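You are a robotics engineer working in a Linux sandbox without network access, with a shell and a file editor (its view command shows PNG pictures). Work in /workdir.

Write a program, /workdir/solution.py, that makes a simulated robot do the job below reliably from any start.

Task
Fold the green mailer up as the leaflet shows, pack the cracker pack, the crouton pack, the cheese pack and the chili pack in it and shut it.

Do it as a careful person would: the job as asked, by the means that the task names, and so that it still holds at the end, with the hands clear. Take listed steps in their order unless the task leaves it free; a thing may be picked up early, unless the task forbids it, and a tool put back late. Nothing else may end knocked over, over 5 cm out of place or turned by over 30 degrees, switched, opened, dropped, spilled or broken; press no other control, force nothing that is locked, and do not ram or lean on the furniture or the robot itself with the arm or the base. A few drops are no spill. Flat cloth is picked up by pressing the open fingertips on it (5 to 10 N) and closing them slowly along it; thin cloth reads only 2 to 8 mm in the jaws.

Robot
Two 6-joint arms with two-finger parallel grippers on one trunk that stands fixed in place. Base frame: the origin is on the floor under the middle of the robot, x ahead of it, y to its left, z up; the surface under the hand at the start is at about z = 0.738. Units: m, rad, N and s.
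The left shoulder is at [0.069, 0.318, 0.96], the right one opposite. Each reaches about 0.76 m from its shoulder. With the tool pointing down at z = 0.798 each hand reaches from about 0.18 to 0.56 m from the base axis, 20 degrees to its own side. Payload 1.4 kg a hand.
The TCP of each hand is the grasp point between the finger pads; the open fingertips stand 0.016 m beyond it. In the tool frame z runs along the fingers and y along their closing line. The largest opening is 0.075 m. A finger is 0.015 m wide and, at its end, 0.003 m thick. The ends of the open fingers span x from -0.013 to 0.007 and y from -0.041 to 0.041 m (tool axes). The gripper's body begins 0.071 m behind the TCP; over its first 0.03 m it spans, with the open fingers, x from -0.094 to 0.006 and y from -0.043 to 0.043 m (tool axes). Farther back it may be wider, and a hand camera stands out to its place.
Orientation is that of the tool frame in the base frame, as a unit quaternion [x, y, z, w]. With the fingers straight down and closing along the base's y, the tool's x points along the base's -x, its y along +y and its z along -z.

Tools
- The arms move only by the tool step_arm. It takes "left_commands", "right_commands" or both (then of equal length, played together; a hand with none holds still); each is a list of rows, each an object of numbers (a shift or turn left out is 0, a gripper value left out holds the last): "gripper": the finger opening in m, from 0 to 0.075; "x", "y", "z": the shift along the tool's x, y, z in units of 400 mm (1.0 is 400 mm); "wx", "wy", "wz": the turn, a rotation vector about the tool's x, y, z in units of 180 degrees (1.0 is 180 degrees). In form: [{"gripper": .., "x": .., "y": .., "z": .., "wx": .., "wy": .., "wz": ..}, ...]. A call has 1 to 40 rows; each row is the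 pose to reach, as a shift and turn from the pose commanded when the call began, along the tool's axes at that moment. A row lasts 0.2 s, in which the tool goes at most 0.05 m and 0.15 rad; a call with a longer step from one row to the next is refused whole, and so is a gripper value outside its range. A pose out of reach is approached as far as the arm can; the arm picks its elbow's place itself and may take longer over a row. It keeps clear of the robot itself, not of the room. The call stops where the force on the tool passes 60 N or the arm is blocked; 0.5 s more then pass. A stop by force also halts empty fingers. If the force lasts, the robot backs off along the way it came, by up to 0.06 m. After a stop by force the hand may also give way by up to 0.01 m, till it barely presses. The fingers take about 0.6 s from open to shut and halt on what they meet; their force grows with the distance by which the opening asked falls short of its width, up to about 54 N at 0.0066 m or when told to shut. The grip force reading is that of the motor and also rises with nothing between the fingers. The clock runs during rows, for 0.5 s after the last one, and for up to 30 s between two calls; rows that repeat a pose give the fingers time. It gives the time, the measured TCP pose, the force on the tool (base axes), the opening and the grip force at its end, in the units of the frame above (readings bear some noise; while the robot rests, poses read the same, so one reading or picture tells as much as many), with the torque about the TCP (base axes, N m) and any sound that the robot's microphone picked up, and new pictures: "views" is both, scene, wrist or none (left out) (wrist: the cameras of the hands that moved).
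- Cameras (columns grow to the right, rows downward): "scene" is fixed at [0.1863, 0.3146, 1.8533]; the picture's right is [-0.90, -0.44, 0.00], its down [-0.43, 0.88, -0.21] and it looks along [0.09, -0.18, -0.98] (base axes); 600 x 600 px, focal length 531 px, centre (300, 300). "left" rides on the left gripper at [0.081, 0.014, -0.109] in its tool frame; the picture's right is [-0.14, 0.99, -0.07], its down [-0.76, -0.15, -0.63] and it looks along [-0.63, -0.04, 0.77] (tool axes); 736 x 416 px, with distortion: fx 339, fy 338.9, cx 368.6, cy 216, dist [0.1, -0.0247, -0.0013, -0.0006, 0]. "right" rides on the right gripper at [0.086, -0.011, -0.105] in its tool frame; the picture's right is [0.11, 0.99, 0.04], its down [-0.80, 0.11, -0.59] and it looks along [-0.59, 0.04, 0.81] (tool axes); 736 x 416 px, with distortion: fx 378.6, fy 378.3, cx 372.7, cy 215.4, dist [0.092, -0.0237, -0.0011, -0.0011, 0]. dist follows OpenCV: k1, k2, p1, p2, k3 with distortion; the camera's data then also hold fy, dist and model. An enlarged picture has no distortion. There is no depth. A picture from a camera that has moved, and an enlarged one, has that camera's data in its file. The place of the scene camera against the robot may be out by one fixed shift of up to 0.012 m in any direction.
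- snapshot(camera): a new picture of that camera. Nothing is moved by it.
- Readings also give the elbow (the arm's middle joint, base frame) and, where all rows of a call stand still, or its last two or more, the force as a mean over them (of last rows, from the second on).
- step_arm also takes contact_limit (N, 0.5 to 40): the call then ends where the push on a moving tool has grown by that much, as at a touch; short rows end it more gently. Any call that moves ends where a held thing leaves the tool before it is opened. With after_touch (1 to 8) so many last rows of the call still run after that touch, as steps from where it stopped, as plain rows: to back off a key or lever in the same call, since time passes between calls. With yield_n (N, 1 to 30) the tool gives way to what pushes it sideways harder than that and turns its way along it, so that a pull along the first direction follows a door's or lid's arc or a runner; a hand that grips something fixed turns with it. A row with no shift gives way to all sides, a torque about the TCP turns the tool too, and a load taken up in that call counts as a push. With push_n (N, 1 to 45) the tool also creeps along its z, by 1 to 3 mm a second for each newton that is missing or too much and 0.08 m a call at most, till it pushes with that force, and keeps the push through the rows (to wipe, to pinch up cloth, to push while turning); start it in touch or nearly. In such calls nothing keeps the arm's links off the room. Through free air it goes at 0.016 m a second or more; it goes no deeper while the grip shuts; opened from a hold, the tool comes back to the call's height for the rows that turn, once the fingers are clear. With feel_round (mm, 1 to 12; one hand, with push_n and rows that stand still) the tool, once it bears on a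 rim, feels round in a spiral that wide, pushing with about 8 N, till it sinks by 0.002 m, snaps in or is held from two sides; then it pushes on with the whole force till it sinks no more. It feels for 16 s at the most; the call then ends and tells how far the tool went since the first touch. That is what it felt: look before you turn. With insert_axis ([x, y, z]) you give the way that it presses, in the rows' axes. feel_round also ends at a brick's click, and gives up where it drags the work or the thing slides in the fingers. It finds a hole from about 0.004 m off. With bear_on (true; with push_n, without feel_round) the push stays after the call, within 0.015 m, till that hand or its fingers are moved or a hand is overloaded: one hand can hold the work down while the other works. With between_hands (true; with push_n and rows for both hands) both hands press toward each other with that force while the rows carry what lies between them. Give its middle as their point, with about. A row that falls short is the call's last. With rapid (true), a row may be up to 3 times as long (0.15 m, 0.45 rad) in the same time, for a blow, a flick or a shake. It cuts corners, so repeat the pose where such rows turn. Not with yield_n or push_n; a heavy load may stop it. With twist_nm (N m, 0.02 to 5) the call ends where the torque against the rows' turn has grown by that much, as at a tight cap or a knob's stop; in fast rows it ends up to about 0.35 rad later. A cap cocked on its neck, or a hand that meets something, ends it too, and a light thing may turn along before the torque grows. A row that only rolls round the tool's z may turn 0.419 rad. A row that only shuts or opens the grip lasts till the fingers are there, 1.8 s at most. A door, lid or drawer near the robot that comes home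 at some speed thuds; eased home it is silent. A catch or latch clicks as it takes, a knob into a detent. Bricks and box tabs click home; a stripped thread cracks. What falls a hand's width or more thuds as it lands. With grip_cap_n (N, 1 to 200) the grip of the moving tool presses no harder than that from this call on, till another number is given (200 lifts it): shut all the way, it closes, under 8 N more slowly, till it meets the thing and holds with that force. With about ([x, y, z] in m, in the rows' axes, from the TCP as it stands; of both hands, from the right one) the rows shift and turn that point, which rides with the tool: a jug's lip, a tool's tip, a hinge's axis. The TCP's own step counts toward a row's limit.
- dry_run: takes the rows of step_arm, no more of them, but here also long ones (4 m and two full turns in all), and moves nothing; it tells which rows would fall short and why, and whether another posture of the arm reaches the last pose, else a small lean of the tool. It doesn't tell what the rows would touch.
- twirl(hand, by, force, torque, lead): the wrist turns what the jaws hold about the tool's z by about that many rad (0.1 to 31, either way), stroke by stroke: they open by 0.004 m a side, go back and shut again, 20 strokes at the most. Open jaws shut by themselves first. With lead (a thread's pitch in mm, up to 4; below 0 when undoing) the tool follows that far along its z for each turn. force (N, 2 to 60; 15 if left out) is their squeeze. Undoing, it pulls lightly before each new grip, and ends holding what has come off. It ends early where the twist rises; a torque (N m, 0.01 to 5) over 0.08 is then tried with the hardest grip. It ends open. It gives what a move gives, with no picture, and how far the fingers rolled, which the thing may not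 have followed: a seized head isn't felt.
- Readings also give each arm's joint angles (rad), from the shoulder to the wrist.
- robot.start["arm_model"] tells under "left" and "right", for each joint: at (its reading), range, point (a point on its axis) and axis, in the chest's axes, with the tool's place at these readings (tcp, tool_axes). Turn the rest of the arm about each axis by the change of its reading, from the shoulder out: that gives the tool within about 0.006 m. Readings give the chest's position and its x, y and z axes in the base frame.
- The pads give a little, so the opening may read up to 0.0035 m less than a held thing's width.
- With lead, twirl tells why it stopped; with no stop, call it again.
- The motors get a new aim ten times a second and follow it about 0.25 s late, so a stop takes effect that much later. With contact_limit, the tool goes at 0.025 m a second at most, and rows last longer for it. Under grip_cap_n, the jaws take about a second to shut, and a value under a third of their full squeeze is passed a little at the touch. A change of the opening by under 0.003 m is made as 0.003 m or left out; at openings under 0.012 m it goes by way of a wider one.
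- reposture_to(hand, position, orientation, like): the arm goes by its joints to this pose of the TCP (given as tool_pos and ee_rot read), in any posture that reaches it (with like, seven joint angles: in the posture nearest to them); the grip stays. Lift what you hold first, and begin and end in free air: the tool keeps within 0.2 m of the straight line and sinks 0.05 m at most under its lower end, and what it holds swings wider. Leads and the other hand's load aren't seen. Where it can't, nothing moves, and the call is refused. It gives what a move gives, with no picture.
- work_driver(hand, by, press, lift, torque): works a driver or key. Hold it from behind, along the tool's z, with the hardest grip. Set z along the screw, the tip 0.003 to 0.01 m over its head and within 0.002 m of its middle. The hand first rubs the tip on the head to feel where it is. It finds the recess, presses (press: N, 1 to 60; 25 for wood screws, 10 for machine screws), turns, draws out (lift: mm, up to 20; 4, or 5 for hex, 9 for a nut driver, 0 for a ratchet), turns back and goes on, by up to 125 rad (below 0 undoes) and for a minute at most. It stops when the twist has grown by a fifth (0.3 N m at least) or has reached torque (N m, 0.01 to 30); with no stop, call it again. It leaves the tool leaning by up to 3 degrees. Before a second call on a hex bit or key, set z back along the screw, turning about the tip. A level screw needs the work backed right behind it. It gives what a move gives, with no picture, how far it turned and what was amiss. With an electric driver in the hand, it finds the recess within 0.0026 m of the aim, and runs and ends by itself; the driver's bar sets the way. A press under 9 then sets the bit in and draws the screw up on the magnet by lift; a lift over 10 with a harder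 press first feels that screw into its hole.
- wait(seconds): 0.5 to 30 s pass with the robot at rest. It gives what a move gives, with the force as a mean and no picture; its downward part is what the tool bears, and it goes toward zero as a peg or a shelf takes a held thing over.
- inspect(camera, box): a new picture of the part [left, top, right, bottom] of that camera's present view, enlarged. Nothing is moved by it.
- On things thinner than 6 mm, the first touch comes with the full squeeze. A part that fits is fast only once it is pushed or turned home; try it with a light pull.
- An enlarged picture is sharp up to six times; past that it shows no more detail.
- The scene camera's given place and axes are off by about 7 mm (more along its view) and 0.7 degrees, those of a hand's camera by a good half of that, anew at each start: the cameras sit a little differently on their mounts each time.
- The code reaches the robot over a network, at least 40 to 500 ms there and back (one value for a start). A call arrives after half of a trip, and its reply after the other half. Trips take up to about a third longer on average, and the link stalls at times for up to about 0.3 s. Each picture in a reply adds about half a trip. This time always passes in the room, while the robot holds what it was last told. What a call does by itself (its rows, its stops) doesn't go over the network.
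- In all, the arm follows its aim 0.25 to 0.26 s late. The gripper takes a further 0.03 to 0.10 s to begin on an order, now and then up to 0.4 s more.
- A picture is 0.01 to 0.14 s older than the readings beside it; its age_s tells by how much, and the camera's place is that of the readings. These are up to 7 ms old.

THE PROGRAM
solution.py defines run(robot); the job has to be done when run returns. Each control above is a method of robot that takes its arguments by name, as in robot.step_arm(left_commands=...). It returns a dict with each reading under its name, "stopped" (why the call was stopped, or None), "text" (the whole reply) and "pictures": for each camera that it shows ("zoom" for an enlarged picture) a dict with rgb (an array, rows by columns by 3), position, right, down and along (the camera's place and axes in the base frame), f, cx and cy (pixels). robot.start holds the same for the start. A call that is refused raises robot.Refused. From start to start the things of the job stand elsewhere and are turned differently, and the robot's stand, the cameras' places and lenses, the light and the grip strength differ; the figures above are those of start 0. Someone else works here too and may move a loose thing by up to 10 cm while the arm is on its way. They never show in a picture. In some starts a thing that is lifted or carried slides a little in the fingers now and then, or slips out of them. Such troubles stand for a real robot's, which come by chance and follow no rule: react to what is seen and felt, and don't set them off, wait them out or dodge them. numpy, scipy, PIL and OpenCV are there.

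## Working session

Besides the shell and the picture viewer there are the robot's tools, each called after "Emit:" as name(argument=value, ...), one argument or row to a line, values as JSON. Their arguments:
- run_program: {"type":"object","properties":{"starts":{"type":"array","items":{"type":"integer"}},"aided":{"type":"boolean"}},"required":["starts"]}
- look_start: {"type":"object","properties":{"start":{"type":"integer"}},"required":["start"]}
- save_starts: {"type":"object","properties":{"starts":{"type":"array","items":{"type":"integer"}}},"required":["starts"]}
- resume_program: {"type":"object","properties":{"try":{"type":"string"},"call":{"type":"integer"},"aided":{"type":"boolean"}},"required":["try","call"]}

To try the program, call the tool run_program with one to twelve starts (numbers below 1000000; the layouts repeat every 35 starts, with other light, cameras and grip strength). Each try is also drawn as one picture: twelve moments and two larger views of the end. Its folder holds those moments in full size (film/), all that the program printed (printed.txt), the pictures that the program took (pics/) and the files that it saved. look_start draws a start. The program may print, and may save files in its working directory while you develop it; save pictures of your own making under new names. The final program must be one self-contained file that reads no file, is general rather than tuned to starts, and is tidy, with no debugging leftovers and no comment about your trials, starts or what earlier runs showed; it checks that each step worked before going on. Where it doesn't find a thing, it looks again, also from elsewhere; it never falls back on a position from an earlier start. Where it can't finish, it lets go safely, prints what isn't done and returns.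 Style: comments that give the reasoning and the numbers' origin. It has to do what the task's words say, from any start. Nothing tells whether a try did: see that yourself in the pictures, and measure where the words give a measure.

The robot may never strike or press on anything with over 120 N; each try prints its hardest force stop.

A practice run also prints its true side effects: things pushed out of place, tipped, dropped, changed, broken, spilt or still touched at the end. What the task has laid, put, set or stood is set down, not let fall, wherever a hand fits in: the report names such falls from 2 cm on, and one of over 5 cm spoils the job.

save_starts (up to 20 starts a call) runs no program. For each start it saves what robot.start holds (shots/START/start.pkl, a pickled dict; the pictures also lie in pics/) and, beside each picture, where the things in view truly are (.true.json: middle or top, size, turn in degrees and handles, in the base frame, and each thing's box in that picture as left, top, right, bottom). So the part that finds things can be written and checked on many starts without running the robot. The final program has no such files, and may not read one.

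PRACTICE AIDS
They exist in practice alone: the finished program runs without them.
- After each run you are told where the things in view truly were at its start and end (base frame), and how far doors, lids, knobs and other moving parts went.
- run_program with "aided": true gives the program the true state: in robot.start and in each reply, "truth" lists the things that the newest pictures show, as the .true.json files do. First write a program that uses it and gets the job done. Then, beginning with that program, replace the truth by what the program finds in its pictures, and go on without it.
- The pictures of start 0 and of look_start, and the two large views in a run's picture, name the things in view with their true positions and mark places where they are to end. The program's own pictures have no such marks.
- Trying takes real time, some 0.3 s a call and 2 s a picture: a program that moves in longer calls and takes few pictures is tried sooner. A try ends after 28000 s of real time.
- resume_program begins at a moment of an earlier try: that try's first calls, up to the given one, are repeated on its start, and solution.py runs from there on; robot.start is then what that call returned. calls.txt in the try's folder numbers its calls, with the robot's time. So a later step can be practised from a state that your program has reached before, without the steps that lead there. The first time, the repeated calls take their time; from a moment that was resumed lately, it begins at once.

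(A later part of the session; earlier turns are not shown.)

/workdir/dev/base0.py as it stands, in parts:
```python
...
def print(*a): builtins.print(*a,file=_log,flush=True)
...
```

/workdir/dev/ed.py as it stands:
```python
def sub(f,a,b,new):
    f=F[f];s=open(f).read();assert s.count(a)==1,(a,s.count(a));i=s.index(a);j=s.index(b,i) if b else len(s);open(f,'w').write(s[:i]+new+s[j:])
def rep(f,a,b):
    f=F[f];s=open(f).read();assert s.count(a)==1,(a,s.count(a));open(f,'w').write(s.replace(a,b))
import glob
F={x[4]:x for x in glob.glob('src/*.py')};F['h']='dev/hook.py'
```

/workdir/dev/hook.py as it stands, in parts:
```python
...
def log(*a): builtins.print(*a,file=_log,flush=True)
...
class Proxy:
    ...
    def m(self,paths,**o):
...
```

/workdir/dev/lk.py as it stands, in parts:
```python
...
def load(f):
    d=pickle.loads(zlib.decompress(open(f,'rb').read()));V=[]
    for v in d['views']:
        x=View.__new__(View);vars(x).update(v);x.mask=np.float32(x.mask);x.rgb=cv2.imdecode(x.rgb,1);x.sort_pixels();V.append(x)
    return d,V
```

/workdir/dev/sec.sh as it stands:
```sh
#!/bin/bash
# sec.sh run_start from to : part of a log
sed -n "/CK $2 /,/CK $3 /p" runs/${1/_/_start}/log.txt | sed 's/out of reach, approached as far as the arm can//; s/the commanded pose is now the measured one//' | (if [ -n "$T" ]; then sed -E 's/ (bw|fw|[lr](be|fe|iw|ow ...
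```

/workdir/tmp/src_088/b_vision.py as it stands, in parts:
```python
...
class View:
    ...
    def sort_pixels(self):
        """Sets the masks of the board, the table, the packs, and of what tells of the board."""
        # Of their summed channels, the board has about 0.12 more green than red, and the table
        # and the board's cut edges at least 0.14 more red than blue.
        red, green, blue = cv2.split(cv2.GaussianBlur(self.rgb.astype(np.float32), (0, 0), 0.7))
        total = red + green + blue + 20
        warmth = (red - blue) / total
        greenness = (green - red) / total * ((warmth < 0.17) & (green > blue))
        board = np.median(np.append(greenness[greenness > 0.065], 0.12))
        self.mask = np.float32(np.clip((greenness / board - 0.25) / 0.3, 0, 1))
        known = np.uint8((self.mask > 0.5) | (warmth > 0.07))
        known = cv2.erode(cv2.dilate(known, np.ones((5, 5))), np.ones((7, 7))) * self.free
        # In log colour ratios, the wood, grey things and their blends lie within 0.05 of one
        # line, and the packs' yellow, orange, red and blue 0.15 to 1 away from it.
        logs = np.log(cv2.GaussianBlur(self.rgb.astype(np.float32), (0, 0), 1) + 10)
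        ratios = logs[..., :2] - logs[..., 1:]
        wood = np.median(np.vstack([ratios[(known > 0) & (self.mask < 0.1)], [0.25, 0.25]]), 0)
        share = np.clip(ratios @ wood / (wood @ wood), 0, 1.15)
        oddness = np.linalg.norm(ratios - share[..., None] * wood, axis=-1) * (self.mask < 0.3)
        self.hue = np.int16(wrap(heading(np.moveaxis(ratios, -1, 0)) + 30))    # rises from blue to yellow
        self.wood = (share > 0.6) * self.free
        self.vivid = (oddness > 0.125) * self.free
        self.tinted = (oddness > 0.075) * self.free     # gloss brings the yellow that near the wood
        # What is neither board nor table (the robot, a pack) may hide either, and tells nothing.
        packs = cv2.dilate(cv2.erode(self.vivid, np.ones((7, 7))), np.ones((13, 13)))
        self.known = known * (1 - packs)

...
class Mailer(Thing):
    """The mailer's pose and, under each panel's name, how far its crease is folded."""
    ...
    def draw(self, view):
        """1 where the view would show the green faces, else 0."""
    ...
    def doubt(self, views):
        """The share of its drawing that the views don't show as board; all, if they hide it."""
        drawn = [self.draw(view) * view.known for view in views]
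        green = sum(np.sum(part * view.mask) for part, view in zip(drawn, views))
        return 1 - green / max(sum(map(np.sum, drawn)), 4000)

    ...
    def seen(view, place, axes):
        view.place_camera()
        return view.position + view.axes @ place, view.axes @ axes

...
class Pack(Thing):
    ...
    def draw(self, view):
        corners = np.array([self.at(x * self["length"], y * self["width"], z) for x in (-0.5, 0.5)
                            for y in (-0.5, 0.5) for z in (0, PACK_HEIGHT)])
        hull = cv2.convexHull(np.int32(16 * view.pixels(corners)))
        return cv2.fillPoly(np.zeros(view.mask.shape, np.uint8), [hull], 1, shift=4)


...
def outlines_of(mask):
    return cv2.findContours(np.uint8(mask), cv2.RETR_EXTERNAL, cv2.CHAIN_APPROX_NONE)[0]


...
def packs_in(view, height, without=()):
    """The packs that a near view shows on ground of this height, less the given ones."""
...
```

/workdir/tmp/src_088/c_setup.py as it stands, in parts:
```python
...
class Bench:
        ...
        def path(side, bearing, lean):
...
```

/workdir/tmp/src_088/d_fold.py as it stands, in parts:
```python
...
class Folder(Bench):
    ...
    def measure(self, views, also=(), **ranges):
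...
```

View /workdir/runs/088_start87/film.png

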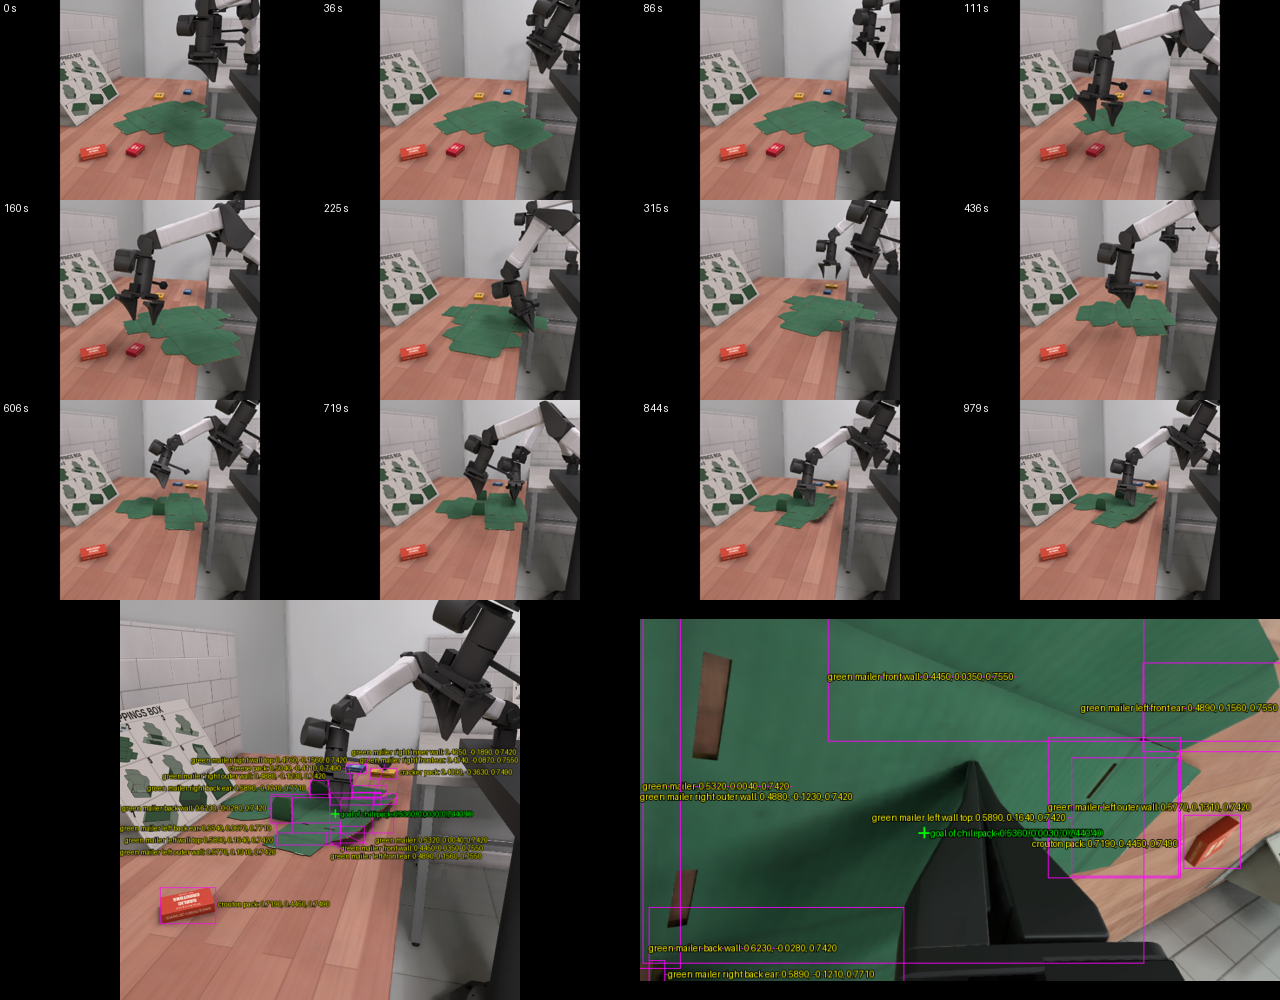

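View /workdir/runs/088_start87/map.png

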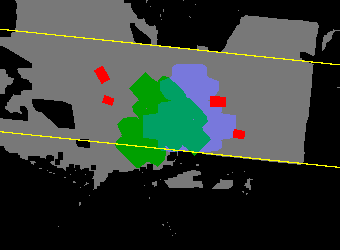

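```bash
cd /workdir && grep -h '^table' runs/08[78]_start*/log.txt | cut -c1-50 | paste - <(ls -d runs/08[78]_start*) ; K='[lr]be' W=140 bash dev/sec.sh 088_87 beR fw | head -42; tail -n 12 runs/088_start87/log.txt | cut -c1-120
```

```text
table yaw 15 edge 229 leaflet 716 goal 395 0 -90 p	runs/087_start36
table yaw 11 edge 312 leaflet 811 goal 440 0 -90 p	runs/087_start38
table yaw 10 edge 253 leaflet 754 goal 395 0 -90 p	runs/087_start41
table yaw -4 edge 211 leaflet 708 goal 385 0 -90 p	runs/087_start43
table yaw 6 edge 221 leaflet 716 goal 390 0 -90 pa	runs/087_start44
table yaw -5 edge 275 leaflet 778 goal 400 0 -90 p	runs/087_start47
table yaw -3 edge 308 leaflet 802 goal 435 0 -90 p	runs/087_start48
table yaw 9 edge 184 leaflet 657 goal 340 0 -90 pa	runs/087_start49
table yaw -3 edge 169 leaflet 670 goal 345 0 -90 p	runs/087_start51
table yaw -6 edge 338 leaflet 847 goal 465 0 -90 p	runs/087_start52
table yaw 1 edge 162 leaflet 635 goal 325 0 -90 pa	runs/087_start53
table yaw -2 edge 294 leaflet 802 goal 420 0 -90 p	runs/087_start54
table yaw 11 edge 244 leaflet 731 goal 395 0 -90 p	runs/088_start42
table yaw -14 edge 211 leaflet 709 goal 390 0 -90 	runs/088_start46
table yaw -12 edge 252 leaflet 758 goal 395 0 -90 	runs/088_start50
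table yaw 0 edge 175 leaflet 665 goal 345 0 -90 pa	runs/088_start70
table yaw 0 edge 260 leaflet 755 goal 395 0 -90 pa	runs/088_start72
table yaw 11 edge 307 leaflet 806 goal 440 0 -90 p	runs/088_start73
table yaw -23 edge 223 leaflet 675 goal 380 0 -90 	runs/088_start75
table yaw -3 edge 165 leaflet 662 goal 340 0 -90 p	runs/088_start80
table yaw -4 edge 277 leaflet 777 goal 400 0 -90 p	runs/088_start82
table yaw -3 edge 310 leaflet 807 goal 435 0 -90 p	runs/088_start83
table yaw -6 edge 338 leaflet 847 goal 465 0 -90 p	runs/088_start87
CK beR #342 t=705 est(470.4 0.6 -87.4) d(-0.4 8.4 -0.7 1.4) tilt0 
 #346 hold_down:6 r tip[26 -83 2] off[1 -3 -1] w0 F[-1.1 1.9 -21.2] d(-8 1 1)
LOOK 0.1s #348 t=716 est(468.2 0.9 -87.5) d(2.8 8.1 -0.7 1.5) tilt0 
 #352 grip:6 l tip[-100 99 32] off[0 -1 -1] w36 F[-0. -0.1 0.4] d(-8 3 1)
 #353 pinch:3 l tip[-102 99 31] off[-2 0 -2] w2 F[0.2 -0.4 0.6] d(-8 3 0)
   > 354 stopped in row 8 (left hand): the held thing left the tool; 
 #356 move:46 l tip[-99 65 108] off[1 -1 1] w0 F[-0.1 0.4 -0.5] d(-9 3 0)
 #356 tip_up:13 l tip[-99 65 108] off[1 -1 1] w0 F[-0.1 0.4 -0.5] d(-9 3 0)
 #358 tip_up:16 l tip[-98 101 35] off[2 1 2] w0 F[-0.2 -0. -0.4] d(-9 3 0)
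LOOK 0.4s #365 t=755 est(469.1 2.7 -87.7) d(1.9 7.3 -0.7 0.7) tilt0 
 #371 hold_down:6 r tip[23 -86 5] off[-2 -6 2] w0 F[0.3 1.8 -19.1] d(-7 2 1)
LOOK 0.1s #373 t=768 est(469.6 2.3 -87.9) d(1.4 7.7 -0.7 0.9) tilt0 
 #379 grip:6 l tip[-101 100 35] off[-1 0 2] w36 F[-0. -0.6 1. ] d(-8 2 1)
 #380 pinch:3 l tip[-102 100 34] off[-2 0 1] w2 F[0.1 -0.8 1.2] d(-7 2 1)
 #381 tip_up:13 l tip[-107 58 110] off[-7 -3 -2] w2 F[0.4 -1.3 0.8] d(-10 -8 3) TILT29 fw=29
 #383 tip_up:16 l tip[-102 99 34] off[-2 -1 1] w2 F[-0.1 -1.5 2.7] d(-8 1 1) fw=25
 #386 let_go:4 l tip[-104 97 31] off[-2 -2 -3] w25 F[0.1 -0.8 1.9] d(-8 1 1) fw=25
LOOK 0.4s #391 t=807 est(467.7 3.3 -88.3) d(2.3 6.7 -0.7 1.3) tilt0 fw=25/25 
 #397 hold_down:6 r tip[0 15 2] off[-8 10 -1] w0 F[-0.9 2.6 -24.2] d(-7 2 1) fw=25
LOOK 0.1s #399 t=822 est(467.0 2.5 -88.5) d(3.0 7.5 -0.7 1.5) tilt0 fw=25/25 
 #403 fold_over:24 l tip[-51 -40 24] off[-11 -23 -12] w30 F[0.2 4.8 -0.4] d(-5 55 -13) fw=30
 #404 fold_over:33 l tip[-52 -30 23] off[-12 -12 -12] w30 F[0.6 4.6 -1. ] d(-2 64 -16) fw=29
 #405 fold_over:33 l tip[-51 -28 23] off[-11 -10 -12] w30 F[0.9 4.1 -1.8] d(-1 66 -16) fw=29
 #406 fold_over:33 l tip[-51 -28 23] off[-11 -11 -12] w30 F[1. 3.3 -1.1] d(-1 66 -16) fw=29
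 #407 fold_over:34 l tip[-34 -83 75] off[-1 -2 -6] w52 F[-0.8 -0.3 2.4] d(-2 65 -16) fw=25
LOOK 0.4s #409 t=844 est(529.1 -0.3 -105.4) d(1.9 6.3 -0.7 1.4) tilt0 fw=25/26 
   > 415 left hand : row 13 (row 13: the arm would meet the other arm; short by 0.008 m and 0
   > REFUSED 416 reposture_to it found no way there; nothing moved
 #416 fold_over:24 l tip[-33 -74 22] off[-1 -32 -10] w75 F[-0.4 3. 2. ] d(-7 0 0) fw=37
LOOK 0.3s #419 t=860 est(529.4 -0.9 -105.9) d(1.6 6.9 -0.7 0.9) tilt0 fw=25/25 
   > 422 left hand : row 12 (row 12: the arm would meet the other arm; short by 0.005 m and 0
   > REFUSED 423 reposture_to it found no way there; nothing moved
 #423 fold_over:24 l tip[-35 -76 21] off[0 -35 -10] w75 F[0. 4.3 -1. ] d(-6 1 -0) fw=30
LOOK 0.3s #426 t=872 est(529.6 -3.4 -107.2) d(2.4 8.4 -0.7 1.2) tilt0 fw=25/25 
   > 432 left hand : row 11 (row 11: the arm would meet the other arm; short by 0.004 m and 0
   > REFUSED 433 reposture_to it found no way there; nothing moved
 #433 fold_over:24 l tip[-34 -78 18] off[0 -35 -8] w75 F[0.3 4.6 -2.3] d(-8 1 0) fw=30
LOOK 0.3s #436 t=889 est(530.5 -2.5 -107.9) d(1.5 7.5 -0.7 0.9) tilt0 fw=25/25 
   > 441 left hand : row 12 (row 12: the arm would meet the other arm; short by 0.008 m and 0
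   > REFUSED 442 reposture_to it found no way there; nothing moved
 #442 fold_over:24 l tip[-34 -78 19] off[0 -36 -10] w75 F[-0.1 4.2 -0.2] d(-7 0 1) fw=32
LOOK 0.2s #445 t=904 est(530.8 -2.2 -108.3) d(1.2 7.2 -0.7 1.3) tilt0 fw=25/26 
 #465 fold_over:24 l tip[-34 -77 17] off[-1 -35 -9] w75 F[0.2 4.4 -1.7] d(-8 0 0) fw=32 lbe=90 rbe=92
LOOK 0.2s #468 t=946 est(529.2 -4.1 -109.8) d(2.8 8.1 -0.7 0.8) tilt0 fw=25/26 lbe=90/93 rbe=92/93 
   > 474 left hand out of reach, approached as far as the arm can: row 11 (row 11: the arm would meet the other arm; sho
   > REFUSED 475 reposture_to it found no way there; nothing moved
 #475 fold_over:24 l tip[-33 -78 22] off[0 -36 -9] w75 F[0.2 4.6 -1.9] d(-9 1 1) fw=29 lbe=90 rbe=92
LOOK 0.2s #478 t=962 est(529.9 -3.7 -110.1) d(2.1 7.7 -0.7 1.1) tilt0 fw=25/26 lbe=90/93 rbe=92/93 
   > 484 left hand out of reach, approached as far as the arm can: row 12 (row 12: the arm would meet the other arm; sho
   > REFUSED 485 reposture_to it found no way there; nothing moved
 #485 fold_over:24 l tip[-34 -77 20] off[0 -36 -9] w75 F[0. 4.2 -0.2] d(-8 0 1) fw=32 lbe=90 rbe=92
LOOK 0.3s #488 t=978 est(530.1 -3.6 -110.3) d(1.9 7.6 -0.7 1.3) tilt0 fw=25/25 lbe=90/93 rbe=92/93 
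TROUBLE the front wall won't stay folded
real 1093 cpu 51 MB 330
```

```bash
cd /workdir && T=1 K='[lr]lw|l|tf' W=150 V='clasp|set_down:6|REAL' bash dev/sec.sh 088_72 tray packed | head -30; grep -E '^table|  P ' runs/088_start72/log.txt | cut -c1-300; T=1 W=150 bash dev/sec.sh 088_75 packed shut | head -34
```

```text
CK tray #608 t=1114 est(400.4 -1.5 -90.5) d(-8.4 -3.5 -0.7 -0.5) tilt0 
 #609 approach:11 l tip[-477 -33 78] off[0 0 2] w75 F[0.2 -0.2 0.6] d(4 -8 -0)
 #611 approach:11 l tip[-475 -12 99] off[0 0 0] w75 F[0.1 -0. 0.8] d(4 -8 -0)
 #613 approach:11 l tip[-487 -52 76] off[0 0 -1] w75 F[0.1 0. 0.6] d(4 -8 -0)
 #615 approach:11 l tip[-481 -33 97] off[-1 -1 -2] w75 F[0.7 -0.1 1.9] d(4 -8 -0)
 #617 approach:11 l tip[-477 -33 77] off[0 0 1] w75 F[-0.1 0.2 -0.6] d(4 -8 -0)
 #619 approach:11 l tip[-475 -12 98] off[0 0 -1] w75 F[0.2 -0.2 1.3] d(4 -8 -0)
 #621 approach:11 l tip[-482 -52 75] off[1 1 -1] w75 F[-0.1 0.1 -0.1] d(4 -8 -0)
 #623 approach:11 l tip[-478 -32 96] off[1 -1 -3] w75 F[0.2 -0.2 1. ] d(4 -8 -0)
 #625 approach:11 l tip[-477 -33 77] off[0 1 1] w75 F[0. 0.3 -0.7] d(4 -8 -0)
 #627 approach:11 l tip[-474 -11 98] off[0 1 -1] w75 F[0. -0.2 0.6] d(4 -8 -0)
 #629 approach:11 l tip[-484 -52 76] off[0 0 -1] w75 F[-0.1 0.5 -1.3] d(4 -8 -0)
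 #631 approach:11 l tip[-478 -32 98] off[0 0 -1] w75 F[-0.1 0.1 0.1] d(4 -8 -0)
 #633 approach:11 l tip[-477 -32 78] off[0 1 1] w75 F[0.1 0.2 -0.4] d(4 -8 -0)
 #635 approach:11 l tip[-475 -11 99] off[0 0 0] w75 F[0.1 -0.1 0.5] d(4 -8 -0)
 #637 approach:11 l tip[-483 -52 75] off[1 0 -1] w75 F[0. -0.2 0.8] d(4 -8 -0)
 #639 approach:11 l tip[-479 -31 97] off[0 0 -2] w75 F[0.4 -0.2 1.2] d(4 -8 -0)
 #641 approach:11 l tip[-477 -33 77] off[0 0 1] w75 F[0.1 -0. 0.2] d(4 -8 -0)
 #643 approach:11 l tip[-474 -12 99] off[0 0 -1] w75 F[0. -0. 0.] d(4 -8 -0)
 #645 approach:11 l tip[-485 -51 76] off[0 0 0] w75 F[-0.1 0.5 -1.3] d(4 -8 -0)
 #647 approach:11 l tip[-478 -31 97] off[1 0 -2] w75 F[-0.1 -0.1 0.5] d(4 -8 -0)
 #649 approach:11 l tip[-476 -32 77] off[0 1 1] w75 F[-0. 0.5 -1.2] d(4 -8 -0)
 #651 approach:11 l tip[-474 -10 98] off[0 1 -1] w75 F[-0.1 -0.1 0.4] d(4 -8 -0)
 #653 approach:11 l tip[-483 -50 75] off[2 1 -1] w75 F[-0.2 0.2 -0.3] d(4 -8 -0)
 #655 approach:11 l tip[-478 -32 97] off[0 -1 -2] w75 F[0.2 -0. 0.8] d(4 -8 -0)
 #657 approach:11 l tip[-478 -32 79] off[-1 2 3] w75 F[-0.1 0.7 -2.5] d(4 -8 -0)
 #659 approach:11 l tip[-475 -11 99] off[-1 0 0] w75 F[-0.1 0.1 -0.2] d(4 -8 -0)
 #661 approach:11 l tip[-484 -51 76] off[0 1 -1] w75 F[-0. 0.2 -0.5] d(4 -8 -0)
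 #663 approach:11 l tip[-479 -31 97] off[0 0 -2] w75 F[0.1 -0. 0.9] d(4 -8 -0)
 #665 approach:11 l tip[-478 -32 77] off[-1 1 1] w75 F[-0.1 0.3 -1.1] d(4 -8 -0)
table yaw 0 edge 260 leaflet 755 goal 395 0 -90 packs [array([419., 461., 163.,  74.,  48.]), array([554., 338.,  96.,  80.,  51.]), array([ 586., -233.,  116.,   58.,   42.]), array([ 332., -257.,  161.,   57.,   41.])]
CK packed #711 t=1157 est(402.7 -6.7 -91.2) d(5.3 -0.3 -0.1 0.2) tilt0 l=?/4 llw=7/0 rlw=4/0 
   P 711  che[ 36 -17  11] 0 t0 chi[-36 -16  10] -1 t0 cra[-46  36  12] 2 t0 cro[40 37 12] -3 t0
 #714 grip:6 r tip[129 57 146] off[0 -1 1] w34 F[0.4 -0.4 0.8] d(0 5 0) rlw=4
 #715 pinch:3 r tip[129 57 145] off[1 -1 1] w2 F[0.5 -0.6 0.9] d(0 5 0) l=5
 #719 grip:6 l tip[-129 57 144] off[-1 -1 -1] w35 F[-0.2 -0.2 0.5] d(0 5 0) llw=7 l=4
 #720 pinch:3 l tip[-129 57 143] off[-1 -1 -2] w2 F[-0.1 -0.1 0.5] d(0 6 0) l=4
 #721 both:1 l tip[-89 35 151] off[0 7 6] w2 F[0.4 -0.5 2.2] d(-0 19 0) TILT4 llw=95 l=-2 rlw=95
 #722 both:1 l tip[-89 -7 114] off[0 0 -2] w2 F[-0.2 -1.5 -1.6] d(1 8 1) llw=94 rlw=95
 #723 both:1 l tip[-91 -23 85] off[-1 0 2] w3 F[0.4 0.8 -5.5] d(1 9 0) llw=92 rlw=92
 #724 pinch:3 r tip[91 -24 81] off[0 -1 -2] w2 F[-0.2 1. -5.7] d(1 9 0) llw=92 rlw=92
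 #725 leave_wing:2 l tip[-93 -23 84] off[-1 0 -1] w20 F[0.1 -0.4 0.1] d(2 9 0) llw=88 rlw=92
 #726 leave_wing:3 l tip[-202 -44 153] off[-1 -1 -2] w20 F[0.2 0.7 0. ] d(2 9 0) llw=88 l=48 rlw=92 tf=-8
LOOK 1.1s #728 t=1196 est(465.7 -6.7 -91.3) d(3.3 4.7 -0.1 1.3) tilt0 l=48/33 tf=-8/0 llw=?/89 rlw=92/89 
 #729 leave_wing:2 r tip[85 -27 82] off[0 0 0] w20 F[-0.3 1.1 -1.4] d(-6 3 1) l=24 rlw=79
 #730 leave_wing:3 r tip[196 -48 151] off[0 -1 -1] w20 F[-0.5 3.3 -2. ] d(-6 3 1) llw=79 l=24 rlw=79
LOOK 2.0s #733 t=1208 est(466.2 -1.8 -90.0) d(2.8 0.8 -0.1 0.0) tilt0 l=?/28 llw=79/82 rlw=79/68 
   > 736 the left forearm leant on something, up to 5 N
   > 737 the left forearm leant on something, up to 6 N
   > 738 the left forearm leant on something, up to 7 N
   > 739 the left forearm leant on something, up to 7 N
 #739 square_up:12 l tip[-31 -59 50] off[4 6 7] w35 F[0.1 -0.2 -1.5] d(2 18 -3) llw=82 l=28
   > 740 the left forearm leant on something, up to 8 N
 #740 pinch:3 l tip[-29 -54 51] off[6 11 9] w3 F[-0.4 -1. -0.9] d(1 20 -1) llw=82 l=28
   > 741 the left forearm leant on something, up to 7 N
 #741 square_up:14 l tip[-28 -118 51] off[8 18 8] w2 F[-0.6 -1.9 -1.1] d(-1 -39 0) TILT3 llw=81 l=27
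   > 742 the left forearm leant on something, up to 5 N
 #742 let_go:4 l tip[-31 -49 43] off[-4 -2 -8] w26 F[-0.6 -0.5 1.8] d(1 33 -1) llw=80 l=26
LOOK 0.3s #747 t=1227 est(413.0 3.3 -90.4) d(4.0 -1.3 -0.1 -0.6) tilt0 l=?/28 tf=1/0 llw=79/82 rlw=79/68 
 #752 grip:6 r tip[105 -1 122] off[-1 2 2] w36 F[0.7 -2. 1.5] d(1 4 -1) l=25 rlw=79 tf=1
 #753 pinch:3 r tip[100 2 129] off[-6 5 9] w2 F[1.5 -2.3 0.1] d(5 -1 8) TILT2 l=24 rlw=78 tf=1
 #757 grip:6 l tip[-99 -5 118] off[-1 0 -1] w36 F[0. -0.5 0.1] d(9 2 6) TILT2 llw=79 rlw=78
 #758 pinch:3 l tip[-98 -5 118] off[-1 0 -1] w2 F[0.5 1.6 -1.4] d(5 1 6) TILT2 llw=77 rlw=77
 #759 both:1 l tip[-91 34 150] off[-2 6 5] w2 F[1. 0.4 1.1] d(2 2 4) TILT4 llw=90 l=3 rlw=99 tf=-3
 #760 both:1 l tip[-92 -9 112] off[-3 -1 -4] w2 F[1.1 2.2 -3.7] d(2 -3 6) llw=89 rlw=100
```

```bash
cd /workdir && for d in runs/08[78]_start*; do echo -n "${d#runs/} "; sed -n '/CK beR/,/CK fw/p' $d/log.txt | grep -E 'fold_over:24|hold_down:6 r tip\[ ?-?[0-9]+ +-?[0-9] |hold_down:6 r tip\[ ?-?[0-9]+ +1[0-9] |CK' | head -n 5 | sed -E 's/ (bw|l|tf|[lr](be|fe|iw|ow|wt|lw))=[-0-9?\/]*//g; s/.*hold_down:6 r tip\[[^]]*\] (off\[[^]]*\]).* fw=/H\1 fw/; s/.*fold_over:24 l tip\[[^]]*\] (off\[[^]]*\]).*(d\(.*)/F\1\2/; s/CK (\w+) .*est\(([0-9]+).*/\1@\2/' | tr '\n' ' '; echo; done | sed 's/_start/./' | cut -c1-170; T=1 W=130 V='>|REAL|pinch|leave|grip:6' bash dev/sec.sh 088_75 packed shut | tail -n 19; ls runs/088_start75/ov_7*; ls runs/088_start72/pics | tail -n 6
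```

```text
087.36 beR@389 Hoff[3 0 -3] fw24 fw@389 
087.38 beR@433 Hoff[4 -3 -6] fw24 fw@433 
087.41 beR@385 Hoff[3 -2 -7] fw24 fw@387 
087.43 beR@374 Hoff[3 -4 -4] fw24 fw@401 
087.44 beR@392 Hoff[4 -2 -2] fw23 fw@396 
087.47 beR@397 Hoff[4 -3 -2] fw24 fw@399 
087.48 beR@444 Hoff[1 -3 -5] fw24 fw@446 
087.49 beR@345 Hoff[2 -4 -4] fw23 fw@349 
087.51 beR@343 Hoff[4 -6 -7] fw24 fw@342 
087.52 beR@462 Hoff[4 -1 -5] fw23 fw@462 
087.53 beR@323 Hoff[5 -5 -3] fw24 fw@325 
087.54 beR@424 Hoff[5 -4 -3] fw24 fw@425 
088.42 beR@390 Hoff[4 -1 -3] fw23 Foff[8 1 3]d(-9 -10 1) fw=132 fw@391 
088.46 beR@401 Hoff[4 -2 -5] fw24 Foff[7 -2 3]d(-5 -1 -0) fw=132 fw@406 
088.50 beR@397 Hoff[4 -2 -3] fw24 Foff[7 0 6]d(-1 1 -0) fw=132 fw@397 
088.70 beR@292 
088.72 beR@395 Hoff[5 -2 -3] fw23 Foff[7 0 3]d(1 -6 -1) fw=133 fw@395 
088.73 beR@433 Hoff[4 -2 -6] fw24 Foff[5 -2 2]d(-0 8 -0) fw=134 fw@434 
088.75 beR@381 Hoff[5 -5 -7] fw24 Foff[6 0 3]d(-3 9 -1) fw=132 fw@387 
088.80 beR@342 Hoff[4 -5 -7] fw24 Foff[8 1 4]d(-13 -0 2) fw=131 fw@342 
088.82 beR@407 Hoff[6 -2 -4] fw24 Foff[7 0 4]d(4 -8 -2) fw=132 fw@406 
088.83 beR@429 Hoff[4 -5 -7] fw23 Foff[8 6 8]d(-11 -5 1) fw=127 Foff[7 -3 1]d(-11 -15 2) fw=135 fw@437 
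088.87 beR@470 Hoff[-8 10 -1] fw25 Foff[-11 -23 -12]d(-5 55 -13) fw=30 Foff[-1 -32 -10]d(-7 0 0) fw=37 Foff[0 -35 -10]d(-6 1 -0) fw=30 
 #741 square_up:14 l tip[-28 -118 51] off[8 18 8] w2 F[-0.6 -1.9 -1.1] d(-1 -39 0) TILT3 llw=81 l=27
 #742 let_go:4 l tip[-31 -49 43] off[-4 -2 -8] w26 F[-0.6 -0.5 1.8] d(1 33 -1) llw=80 l=26
LOOK 0.3s #747 t=1227 est(413.0 3.3 -90.4) d(4.0 -1.3 -0.1 -0.6) tilt0 l=?/28 tf=1/0 llw=79/82 rlw=79/68 
 #759 both:1 l tip[-91 34 150] off[-2 6 5] w2 F[1. 0.4 1.1] d(2 2 4) TILT4 llw=90 l=3 rlw=99 tf=-3
 #760 both:1 l tip[-92 -9 112] off[-3 -1 -4] w2 F[1.1 2.2 -3.7] d(2 -3 6) llw=89 rlw=100
 #761 both:1 l tip[-96 -26 76] off[-5 -3 -8] w3 F[0.9 1.9 -4.8] d(-1 1 4) llw=88 rlw=94
LOOK 1.0s #766 t=1269 est(459.2 -2.0 -87.8) d(3.8 4.0 -0.1 0.8) tilt0 l=45/27 tf=-7/0 llw=?/89 rlw=95/89 
LOOK 2.0s #771 t=1280 est(461.0 1.2 -88.0) d(4.0 1.8 -0.1 -0.0) tilt0 l=?/25 llw=54/45 rlw=58/52 
 #777 square_up:12 l tip[-28 -55 52] off[7 10 9] w36 F[0.4 -0.2 -2.3] d(1 15 -3) llw=54 l=22
 #779 square_up:14 l tip[-29 -113 51] off[10 17 9] w2 F[-0.3 -1.4 -1.6] d(0 -35 -2) TILT3 llw=54 l=22
 #780 let_go:4 l tip[-29 -52 44] off[-3 -3 -8] w26 F[-0.4 -0.1 1.8] d(0 32 0) llw=54 l=22
LOOK 0.3s #785 t=1300 est(412.2 4.0 -90.3) d(4.8 -1.0 -0.1 0.3) tilt0 l=?/25 tf=1/0 llw=54/45 rlw=58/52 
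 #795 both:1 l tip[-88 34 152] off[1 7 7] w2 F[0.3 -0.3 1.8] d(3 16 1) TILT2 llw=93 rlw=97 tf=1
 #796 both:1 l tip[-90 -8 114] off[-1 0 -2] w2 F[0.2 0. -3. ] d(3 6 1) llw=92 rlw=97
 #797 both:1 l tip[-90 -24 85] off[1 -1 2] w3 F[0.7 3.1 -6.9] d(3 7 1) llw=91 rlw=93
LOOK 1.1s #802 t=1340 est(465.3 -9.0 -90.7) d(2.7 6.0 -0.1 1.7) tilt0 l=47/32 tf=-8/0 llw=?/89 rlw=93/89 
LOOK 2.2s #807 t=1351 est(464.7 -4.4 -89.6) d(3.3 1.4 -0.1 -0.4) tilt0 l=?/27 llw=79/82 rlw=79/67 
TROUBLE the lid's wings won't enter the tray
real 1928 cpu 67 MB 339
runs/088_start75/ov_710_look.jpg
runs/088_start75/ov_728_look.jpg
runs/088_start75/ov_733_look.jpg
runs/088_start75/ov_747_look.jpg
runs/088_start75/ov_766_look.jpg
runs/088_start75/ov_771_look.jpg
runs/088_start75/ov_785_look.jpg
726_left.json
726_left.png
728_left.json
728_left.png
730_left.json
730_left.png
```

View /workdir/runs/088_start75/ov_728_look.jpg

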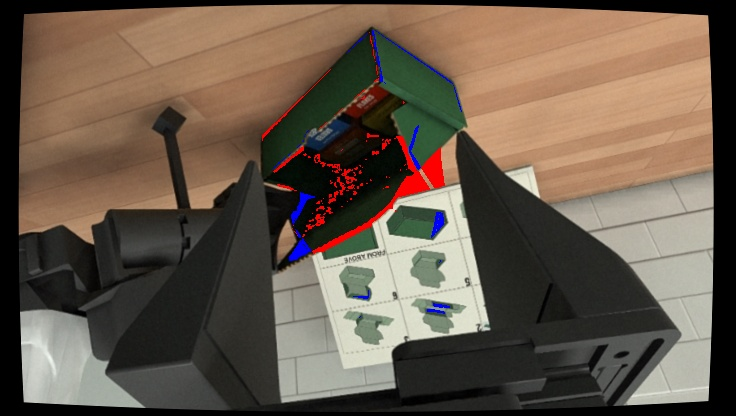

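```bash
cd /workdir && cat tmp/pk.py dev/lk.py tmp/ev.py; sed -n 91,119p dev/hook.py; ls runs/088_start72/pics/*.png | tail -n 5
```

```text
import glob,json,sys
exec(''.join(open(f).read() for f in sorted(glob.glob('src/*.py'))))
def load(f):
    j=json.load(open(f[:-4]+'.json'));j=dict(j);j['rgb']=cv2.imread(f)[...,::-1]
    return View(j)
if __name__=='__main__':
    ims=[]
    for n in('066','121','124'):
        v=load('runs/062_start12/pics/%s_left.png'%n)
        logs = np.log(cv2.GaussianBlur(v.rgb.astype(np.float32), (0, 0), 1) + 10);r=logs[..., :2] - logs[..., 1:]
        x=v.rgb[...,::-1].copy();x[v.vivid>0]=(255,0,255);ims.append(x[:200,220:520])
        print(n,'wood',np.median(r[20:100,450:600].reshape(-1,2),0),'top',np.median(r[70:110,330:390].reshape(-1,2),0),'side',np.median(r[35:50,330:390].reshape(-1,2),0),[dict((k,round(float(a))) for k,a in p.items()) for p in packs_in(v,738)])
    cv2.imwrite('tmp/z.png',np.hstack(ims))
import glob,pickle,zlib,sys,time
exec(''.join(open(f).read() for f in sorted(glob.glob('src/*.py'))))
np.set_printoptions(precision=2,suppress=True,linewidth=200)
def load(f):
    d=pickle.loads(zlib.decompress(open(f,'rb').read()));V=[]
    for v in d['views']:
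        x=View.__new__(View);vars(x).update(v);x.mask=np.float32(x.mask);x.rgb=cv2.imdecode(x.rgb,1);x.sort_pixels();V.append(x)
    return d,V
import sys
exec(open('dev/lk.py').read())
class J(Folder):
    def __init__(s): pass
def ev(files,show=True):
    E=[]
    for f in files:
        d,V=load(f);j=J();j.mailer=Mailer(d['prior'])
        k=dict(d['k']);also=k.pop('also',None) or (d.get('also') or [()])[0]
        j.measure(V,tuple(also),**k);m=j.mailer;T=d['T']
        names=[n.replace('_',' ') for n in k]+list(also);o=''
        if 'green mailer' in d['fresh']: t=T['green mailer'];o+='d(%.1f %.1f %.1f) '%(t['centre'][0]*1000-m['x'],t['centre'][1]*1000-m['y'],wrap(t['yaw']-m['yaw']))
        for n in names:
            t=T.get('green mailer '+n)
            if t:
                fr='green mailer '+n in d['fresh'];o+='%s=%.0f%s/%.0f(%.0f) '%(''.join(w[0] for w in n.split()),t['now'],'' if fr else '?',m[n],d['post'].get(n,0))
                if fr: E.append(abs(t['now']-m[n]))
        if show: print(f[5:-4].replace('_start','/').replace('lk_',''),len(V),o,'dbt %.2f'%m.doubt(V))
    print('n',len(E),'mean %.2f'%np.mean(E),'p90 %.1f'%np.percentile(E,90),'max %.1f'%np.max(E))
if __name__=='__main__': ev(sorted(sum([glob.glob('runs/%s*/lk_*.pkz'%a) for a in sys.argv[1:]],[])))
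def run(robot):
    job=begin(robot,Job if 'Job' in globals() else Folder);t=time.time()
    try: main(job)
    except Trouble as e: log('TROUBLE',e)
    except Exception: log(traceback.format_exc()[-700:])
    log('real',round(time.time()-t),'cpu',round(time.process_time()),'MB',__import__('resource').getrusage(0).ru_maxrss//1024)
def trace(job,zooms=(),size=330,P=(0,0,30)):
    """log truth after every move; zoom after moves made by the named functions"""
    mv=Rig.move
    def m(self,paths,**o):
        f=sys._getframe(1);f=f.f_back if f.f_code.co_name in('go','braced') else f
        if f.f_code.co_name=='come_down' and f.f_lineno-f.f_code.co_firstlineno>4: f=f.f_back
        r=mv(self,paths,**o);name=f.f_code.co_name
        if name not in('withdraw','calibrate','come_down','settle','lift_off'):
            s=list(paths)[0];a=job.arms[s];p=a.place()[0];M=job.mailer;T=PX.T
            o='  #%d %s:%d %s tip%s off%s w%.0f '%(PX.n,name,f.f_lineno-f.f_code.co_firstlineno,a.name[0],M.local(p).round().astype(int),((p-a.aim.tip)@M.axes).round().astype(int),a.width)
            o+='F%s '%push(job,s)
            if 'green mailer' in PX.fresh: t=T['green mailer'];d=M.local(np.array(t['centre'])*1000);o+='d(%.0f %.0f %.0f)%s '%(d[0],d[1],wrap(t['yaw']-M['yaw']),' TILT%d'%t['tilt'] if t['tilt'] else '')
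            o+=' '.join('%s=%.0f'%(ABBR(n[13:]),T[n]['now']) for n in sorted(PX.fresh) if abs(T[n].get('now',0))>1)
            log(o.replace('[ ','[').replace('[ ','[').replace('   ',' ').replace('  ',' '))
            if name in zooms: zoom(job,P,size)
        return r
    Rig.move=m
    lk=Folder.measure
    def look(self,*a,**k):
        t=time.process_time();m0=dict(self.mailer);v=lk(self,*a,**k)
        open('lk_%03d.pkz'%PX.n,'wb').write(zlib.compress(pickle.dumps(dict(prior=m0,post=dict(self.mailer),k=k,also=a[1:],T={n:PX.T[n] for n in PX.T},fresh=PX.fresh,views=[dict(lens=x.lens,position=x.position,axes=x.axes,mask=np.float16(x.mask),known=np.uint8(x.known),free=np.uint8(x.free),rgb=cv2.imencode('.jpg',x.rgb,[1,97])[1]) for x in v]))))
        truth(self,'LOOK %.1fs'%(time.process_time()-t));overlay(self.mailer,v,'look');return v
    Folder.measure=look
runs/088_start72/pics/722_left.png
runs/088_start72/pics/724_left.png
runs/088_start72/pics/726_left.png
runs/088_start72/pics/728_left.png
runs/088_start72/pics/730_left.png
```

```bash
cd /workdir && cat > tmp/ev2.py <<'E'
import sys
exec(open('dev/lk.py').read())
class J(Folder):
    def __init__(s): pass
R=[]
for f in sorted(glob.glob('runs/%s*/lk_*.pkz'%sys.argv[1])):
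    d,V=load(f);j=J();j.mailer=Mailer(d['prior'])
    k=dict(d['k']);also=k.pop('also',None) or (d.get('also') or [()])[0]
    if not k and not also: continue
    j.measure(V,tuple(also),**k);m=j.mailer;T=d['T']
    for n in [n.replace('_',' ') for n in k]+list(also):
        t=T.get('green mailer '+n)
        if t: R.append((f[5:-4],n+str(k.get(n,k.get(n.replace(' ','_'),'')))+str(len(V)),'green mailer '+n in d['fresh'],t['now'],d['post'].get(n,0),m[n],m.doubt(V)))
pickle.dump(R,open('tmp/ev2_%s.pkl'%sys.argv[1],'wb'))
E
cat > tmp/ev2s.py <<'E'
import pickle,glob,numpy as np
R=sum([pickle.load(open(f,'rb')) for f in glob.glob('tmp/ev2_*.pkl')],[])
for n in sorted({r[1] for r in R}):
    a=np.array([r[3:] for r in R if r[1]==n and r[2]]);b=np.array([r[3:] for r in R if r[1]==n])
    if len(a): o,w=a[:,1]-a[:,0],a[:,2]-a[:,0];print('%-28s n%3d old %5.1f±%4.1f max%3.0f  new %5.1f±%4.1f max%3.0f  dbt %.2f'%(n,len(a),o.mean(),o.std(),abs(o).max(),w.mean(),w.std(),abs(w).max(),b[:,3].max()))
print([(r[0],r[1],*map(round,r[3:6])) for r in R if abs(r[4]-r[5])>6])
E
python3 - <<'E'
exec(open('dev/ed.py').read())
rep('b','''        known = np.uint8((self.mask > 0.5) | (warmth > 0.07))
''','''        # The leaflet and the wall behind the mailer are brighter than the table, the robot darker.
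        bright = total > np.median(np.append(total[warmth > 0.07], 400))
        known = np.uint8((self.mask > 0.5) | (warmth > 0.07) | bright)
''')
E
(OMP_NUM_THREADS=1 timeout 570 python3 tmp/ev2.py 087 & OMP_NUM_THREADS=1 timeout 570 python3 tmp/ev2.py 088; wait); python3 tmp/ev2s.py
```

```text
back wall(40, 95)1           n 21 old   1.9± 0.8 max  3  new   0.8± 1.0 max  3  dbt 0.04
front wall(0, 110)1          n 35 old  -1.1± 1.1 max  3  new  -1.2± 1.2 max  4  dbt 0.06
front wall(0, 50)2           n 26 old   0.1± 1.3 max  5  new   0.4± 1.1 max  3  dbt 0.02
front wall(70, 95)1          n 21 old  -1.4± 0.6 max  2  new  -1.4± 0.7 max  2  dbt 0.04
front wall1                  n 84 old  -1.2± 0.8 max  4  new  -0.8± 3.5 max 24  dbt 0.09
front wall2                  n 69 old  -1.5± 0.7 max  3  new  -1.7± 0.8 max  3  dbt 0.05
left back ear(0, 110)2       n 51 old   0.1± 0.8 max  2  new   0.2± 1.1 max  3  dbt 0.02
left front ear(0, 110)1      n 21 old  -3.0± 1.9 max  6  new  -2.9± 2.6 max  8  dbt 0.08
left inner wall2             n 21 old   3.1± 1.6 max  6  new   3.5± 1.8 max  8  dbt 0.05
left lid wing(30, 90)2       n  3 old  -1.2± 5.2 max  9  new  -2.0± 6.7 max 11  dbt 0.05
left outer wall(0, 50)2      n 21 old  -1.5± 0.8 max  3  new  -1.8± 0.7 max  3  dbt 0.05
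left outer wall2             n 21 old  -4.0± 1.1 max  7  new  -4.7± 1.2 max  8  dbt 0.05
left wall top2               n 21 old   4.3± 1.8 max  9  new   4.6± 1.8 max  9  dbt 0.05
lid(0, 70)1                  n 22 old   0.4± 6.6 max 18  new   3.1± 1.4 max  8  dbt 0.11
lid(35, 95)1                 n 14 old   3.9± 0.8 max  5  new   4.1± 0.8 max  6  dbt 0.07
lid(35, 95)2                 n  3 old   4.1± 1.0 max  5  new   4.3± 0.6 max  5  dbt 0.15
lid(50, 85)1                 n 19 old   3.6± 0.4 max  4  new   3.2± 2.0 max  5  dbt 0.21
lid(60, 92)1                 n 19 old   3.7± 0.2 max  4  new   2.4± 5.7 max 22  dbt 0.17
lid1                         n 21 old   0.3± 2.8 max  5  new  -1.0± 1.7 max  5  dbt 0.07
right back ear(0, 110)2      n 50 old   0.2± 0.6 max  2  new   0.1± 0.8 max  2  dbt 0.02
right front ear(0, 110)1     n 21 old  -1.6± 2.1 max  6  new  -2.0± 2.7 max  8  dbt 0.09
right inner wall2            n 21 old   2.7± 1.3 max  5  new   2.6± 1.9 max  7  dbt 0.05
right lid wing(30, 90)2      n  3 old  -9.9± 2.4 max 12  new  -8.5± 2.0 max 11  dbt 0.05
right outer wall(0, 50)2     n 21 old  -0.8± 0.6 max  2  new  -0.8± 0.5 max  2  dbt 0.05
right outer wall2            n 21 old  -3.4± 0.8 max  5  new  -4.1± 1.0 max  6  dbt 0.05
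right wall top2              n 21 old   3.5± 1.5 max  7  new   4.5± 2.0 max  8  dbt 0.05
tuck flap(4, 112)1           n 14 old  -3.9± 2.5 max 10  new  -4.7± 2.3 max  9  dbt 0.07
tuck flap(4, 112)2           n  4 old  -1.2± 0.9 max  3  new  -3.3± 5.0 max 12  dbt 0.15
[('087_start38/lk_333', 'front wall1', 88, 86, 79), ('087_start43/lk_438', 'right wall top2', 0, 2, 8), ('087_start47/lk_803', 'tuck flap(4, 112)2', 16, 15, 4), ('087_start48/lk_583', 'right inner wall1', 0, 5, -2), ('087_start51/lk_427', 'right outer wall(0, 60)1', 18, 12, 30), ('087_start51/lk_427', 'right wall top1', 0, 7, 16), ('087_start51/lk_427', 'right inner wall1', 0, 0, 10), ('087_start52/lk_402', 'front wall1', 88, 88, 103), ('087_start52/lk_410', 'right front ear(0, 110)1', 92, 96, 84), ('087_start52/lk_410', 'front wall1', 87, 89, 111), ('087_start52/lk_804', 'lid(50, 85)1', 67, 71, 62), ('088_start46/lk_712', 'lid(60, 92)1', 88, 92, 67), ('088_start75/lk_728', 'lid(0, 70)1', 48, 33, 50), ('088_start75/lk_766', 'lid(0, 70)1', 45, 27, 48), ('088_start75/lk_802', 'lid(0, 70)1', 47, 32, 49), ('088_start83/lk_412', 'right front ear(0, 110)1', 92, 90, 96)]
```

```bash
cd /workdir && cat > tmp/t18.py <<'E'
exec(open('tmp/pk.py').read().split("if __name__")[0])
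ims=[]
for n in(724,726,728,730):
    v=load('runs/088_start72/pics/%d_left.png'%n);x=v.rgb[...,::-1].copy()
    cv2.drawContours(x,outlines_of(v.vivid),-1,(255,0,255),1);P=packs_in(v,746)
    for p in P: cv2.drawContours(x,outlines_of(p.draw(v)),-1,(255,255,0),1)
    ims.append(x[:300,100:640]);print(n,[dict((k,round(float(a))) for k,a in p.items()) for p in P])
cv2.imwrite('tmp/z.png',np.vstack([np.hstack(ims[:2]),np.hstack(ims[2:])]))
E
python3 tmp/t18.py
```

```text
724 [{'x': 524, 'y': 400, 'z': 746, 'yaw': 8, 'length': 79, 'width': 49, 'whole': 1}]
726 [{'x': 406, 'y': 461, 'z': 746, 'yaw': 64, 'length': 47, 'width': 34, 'whole': 1}]
728 [{'x': 525, 'y': 398, 'z': 746, 'yaw': 5, 'length': 80, 'width': 51, 'whole': 1}]
730 [{'x': 423, 'y': 453, 'z': 746, 'yaw': 158, 'length': 73, 'width': 47, 'whole': 1}]
```

View /workdir/tmp/z.png

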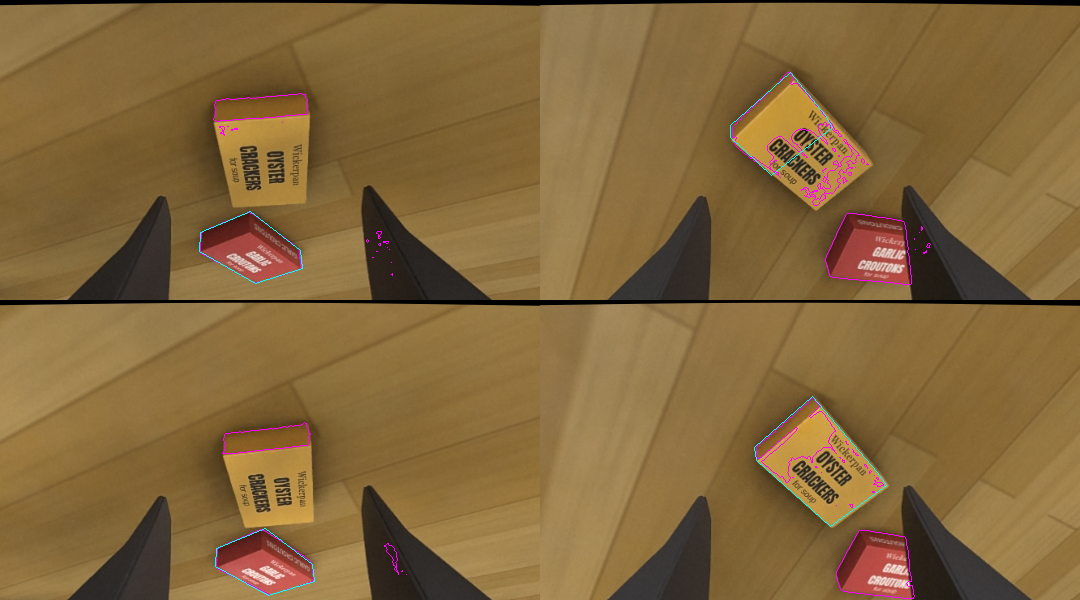

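```bash
cd /workdir && cat > tmp/t19.py <<'E'
exec(open('tmp/pk.py').read().split("if __name__")[0])
import os,shutil
# near views of take_stock: low cameras early in a run
os.makedirs('tmp/near',exist_ok=True);seen=set()
for d in sorted(glob.glob('runs/0[5-8]*_start*'),reverse=True):
    s=int(d.split('start')[1])
    if s in seen: continue
    n=0
    for f in sorted(glob.glob(d+'/pics/*_left.png')+glob.glob(d+'/pics/*_right.png')):
        j=json.load(open(f[:-4]+'.json'))
        if 0.88<j['position'][2]<0.99 and j['along'][2]<-.3 and n<9 and (abs(j['position'][1])>.33 or int(os.path.basename(f)[:3])<110):
            for e in('.png','.json'): shutil.copy(f[:-4]+e,'tmp/near/%03d_%s%s'%(s,os.path.basename(f)[:-4],e))
            n+=1
    if n: seen.add(s);print(s,n,end='; ')
for n,(a,b,c) in {724:((slice(150,200),slice(385,405)),(slice(100,115),slice(325,400)),(slice(100,200),slice(430,460)))}.items():
    v=load('runs/088_start72/pics/%d_left.png'%n);L=np.log(cv2.GaussianBlur(v.rgb.astype(np.float32), (0, 0), 1) + 10)
    for w,r in zip(('top','side','wood','all'),(a,b,c,(slice(20,200),slice(20,700)))):
        x=L[r].reshape(-1,3);y=np.c_[x[:,0],x[:,:2]-x[:,1:]];print('\n',w,np.median(y,0).round(3),np.percentile(y,(2,98),0).round(2).tolist(),end='')
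E
python3 tmp/t19.py
```

```text
43 1; 87 9; 83 9; 82 9; 80 9; 75 9; 73 9; 72 9; 70 9; 50 9; 46 9; 42 9; 54 9; 53 9; 52 9; 51 9; 49 9; 48 9; 47 9; 44 9; 41 9; 38 9; 36 9; 45 9; 40 9; 39 9; 37 9; 35 9; 7 4; 9 9; 11 9; 16 9; 6 9; 4 9; 18 9; 15 9; 14 9; 13 9; 3 7; 1 4; 5 9; 17 9; 12 9; 10 9; 8 9; 2 9; 19 8; 0 9; 
 top [5.18  0.24  0.668] [[4.91, 0.22, 0.56], [5.23, 0.25, 0.71]]
 side [4.948 0.337 0.819] [[4.77, 0.33, 0.79], [5.0, 0.34, 0.85]]
 wood [4.851 0.232 0.575] [[4.78, 0.2, 0.52], [4.96, 0.25, 0.62]]
 all [4.945 0.228 0.568] [[4.6, 0.18, 0.44], [5.22, 0.28, 0.73]]
```

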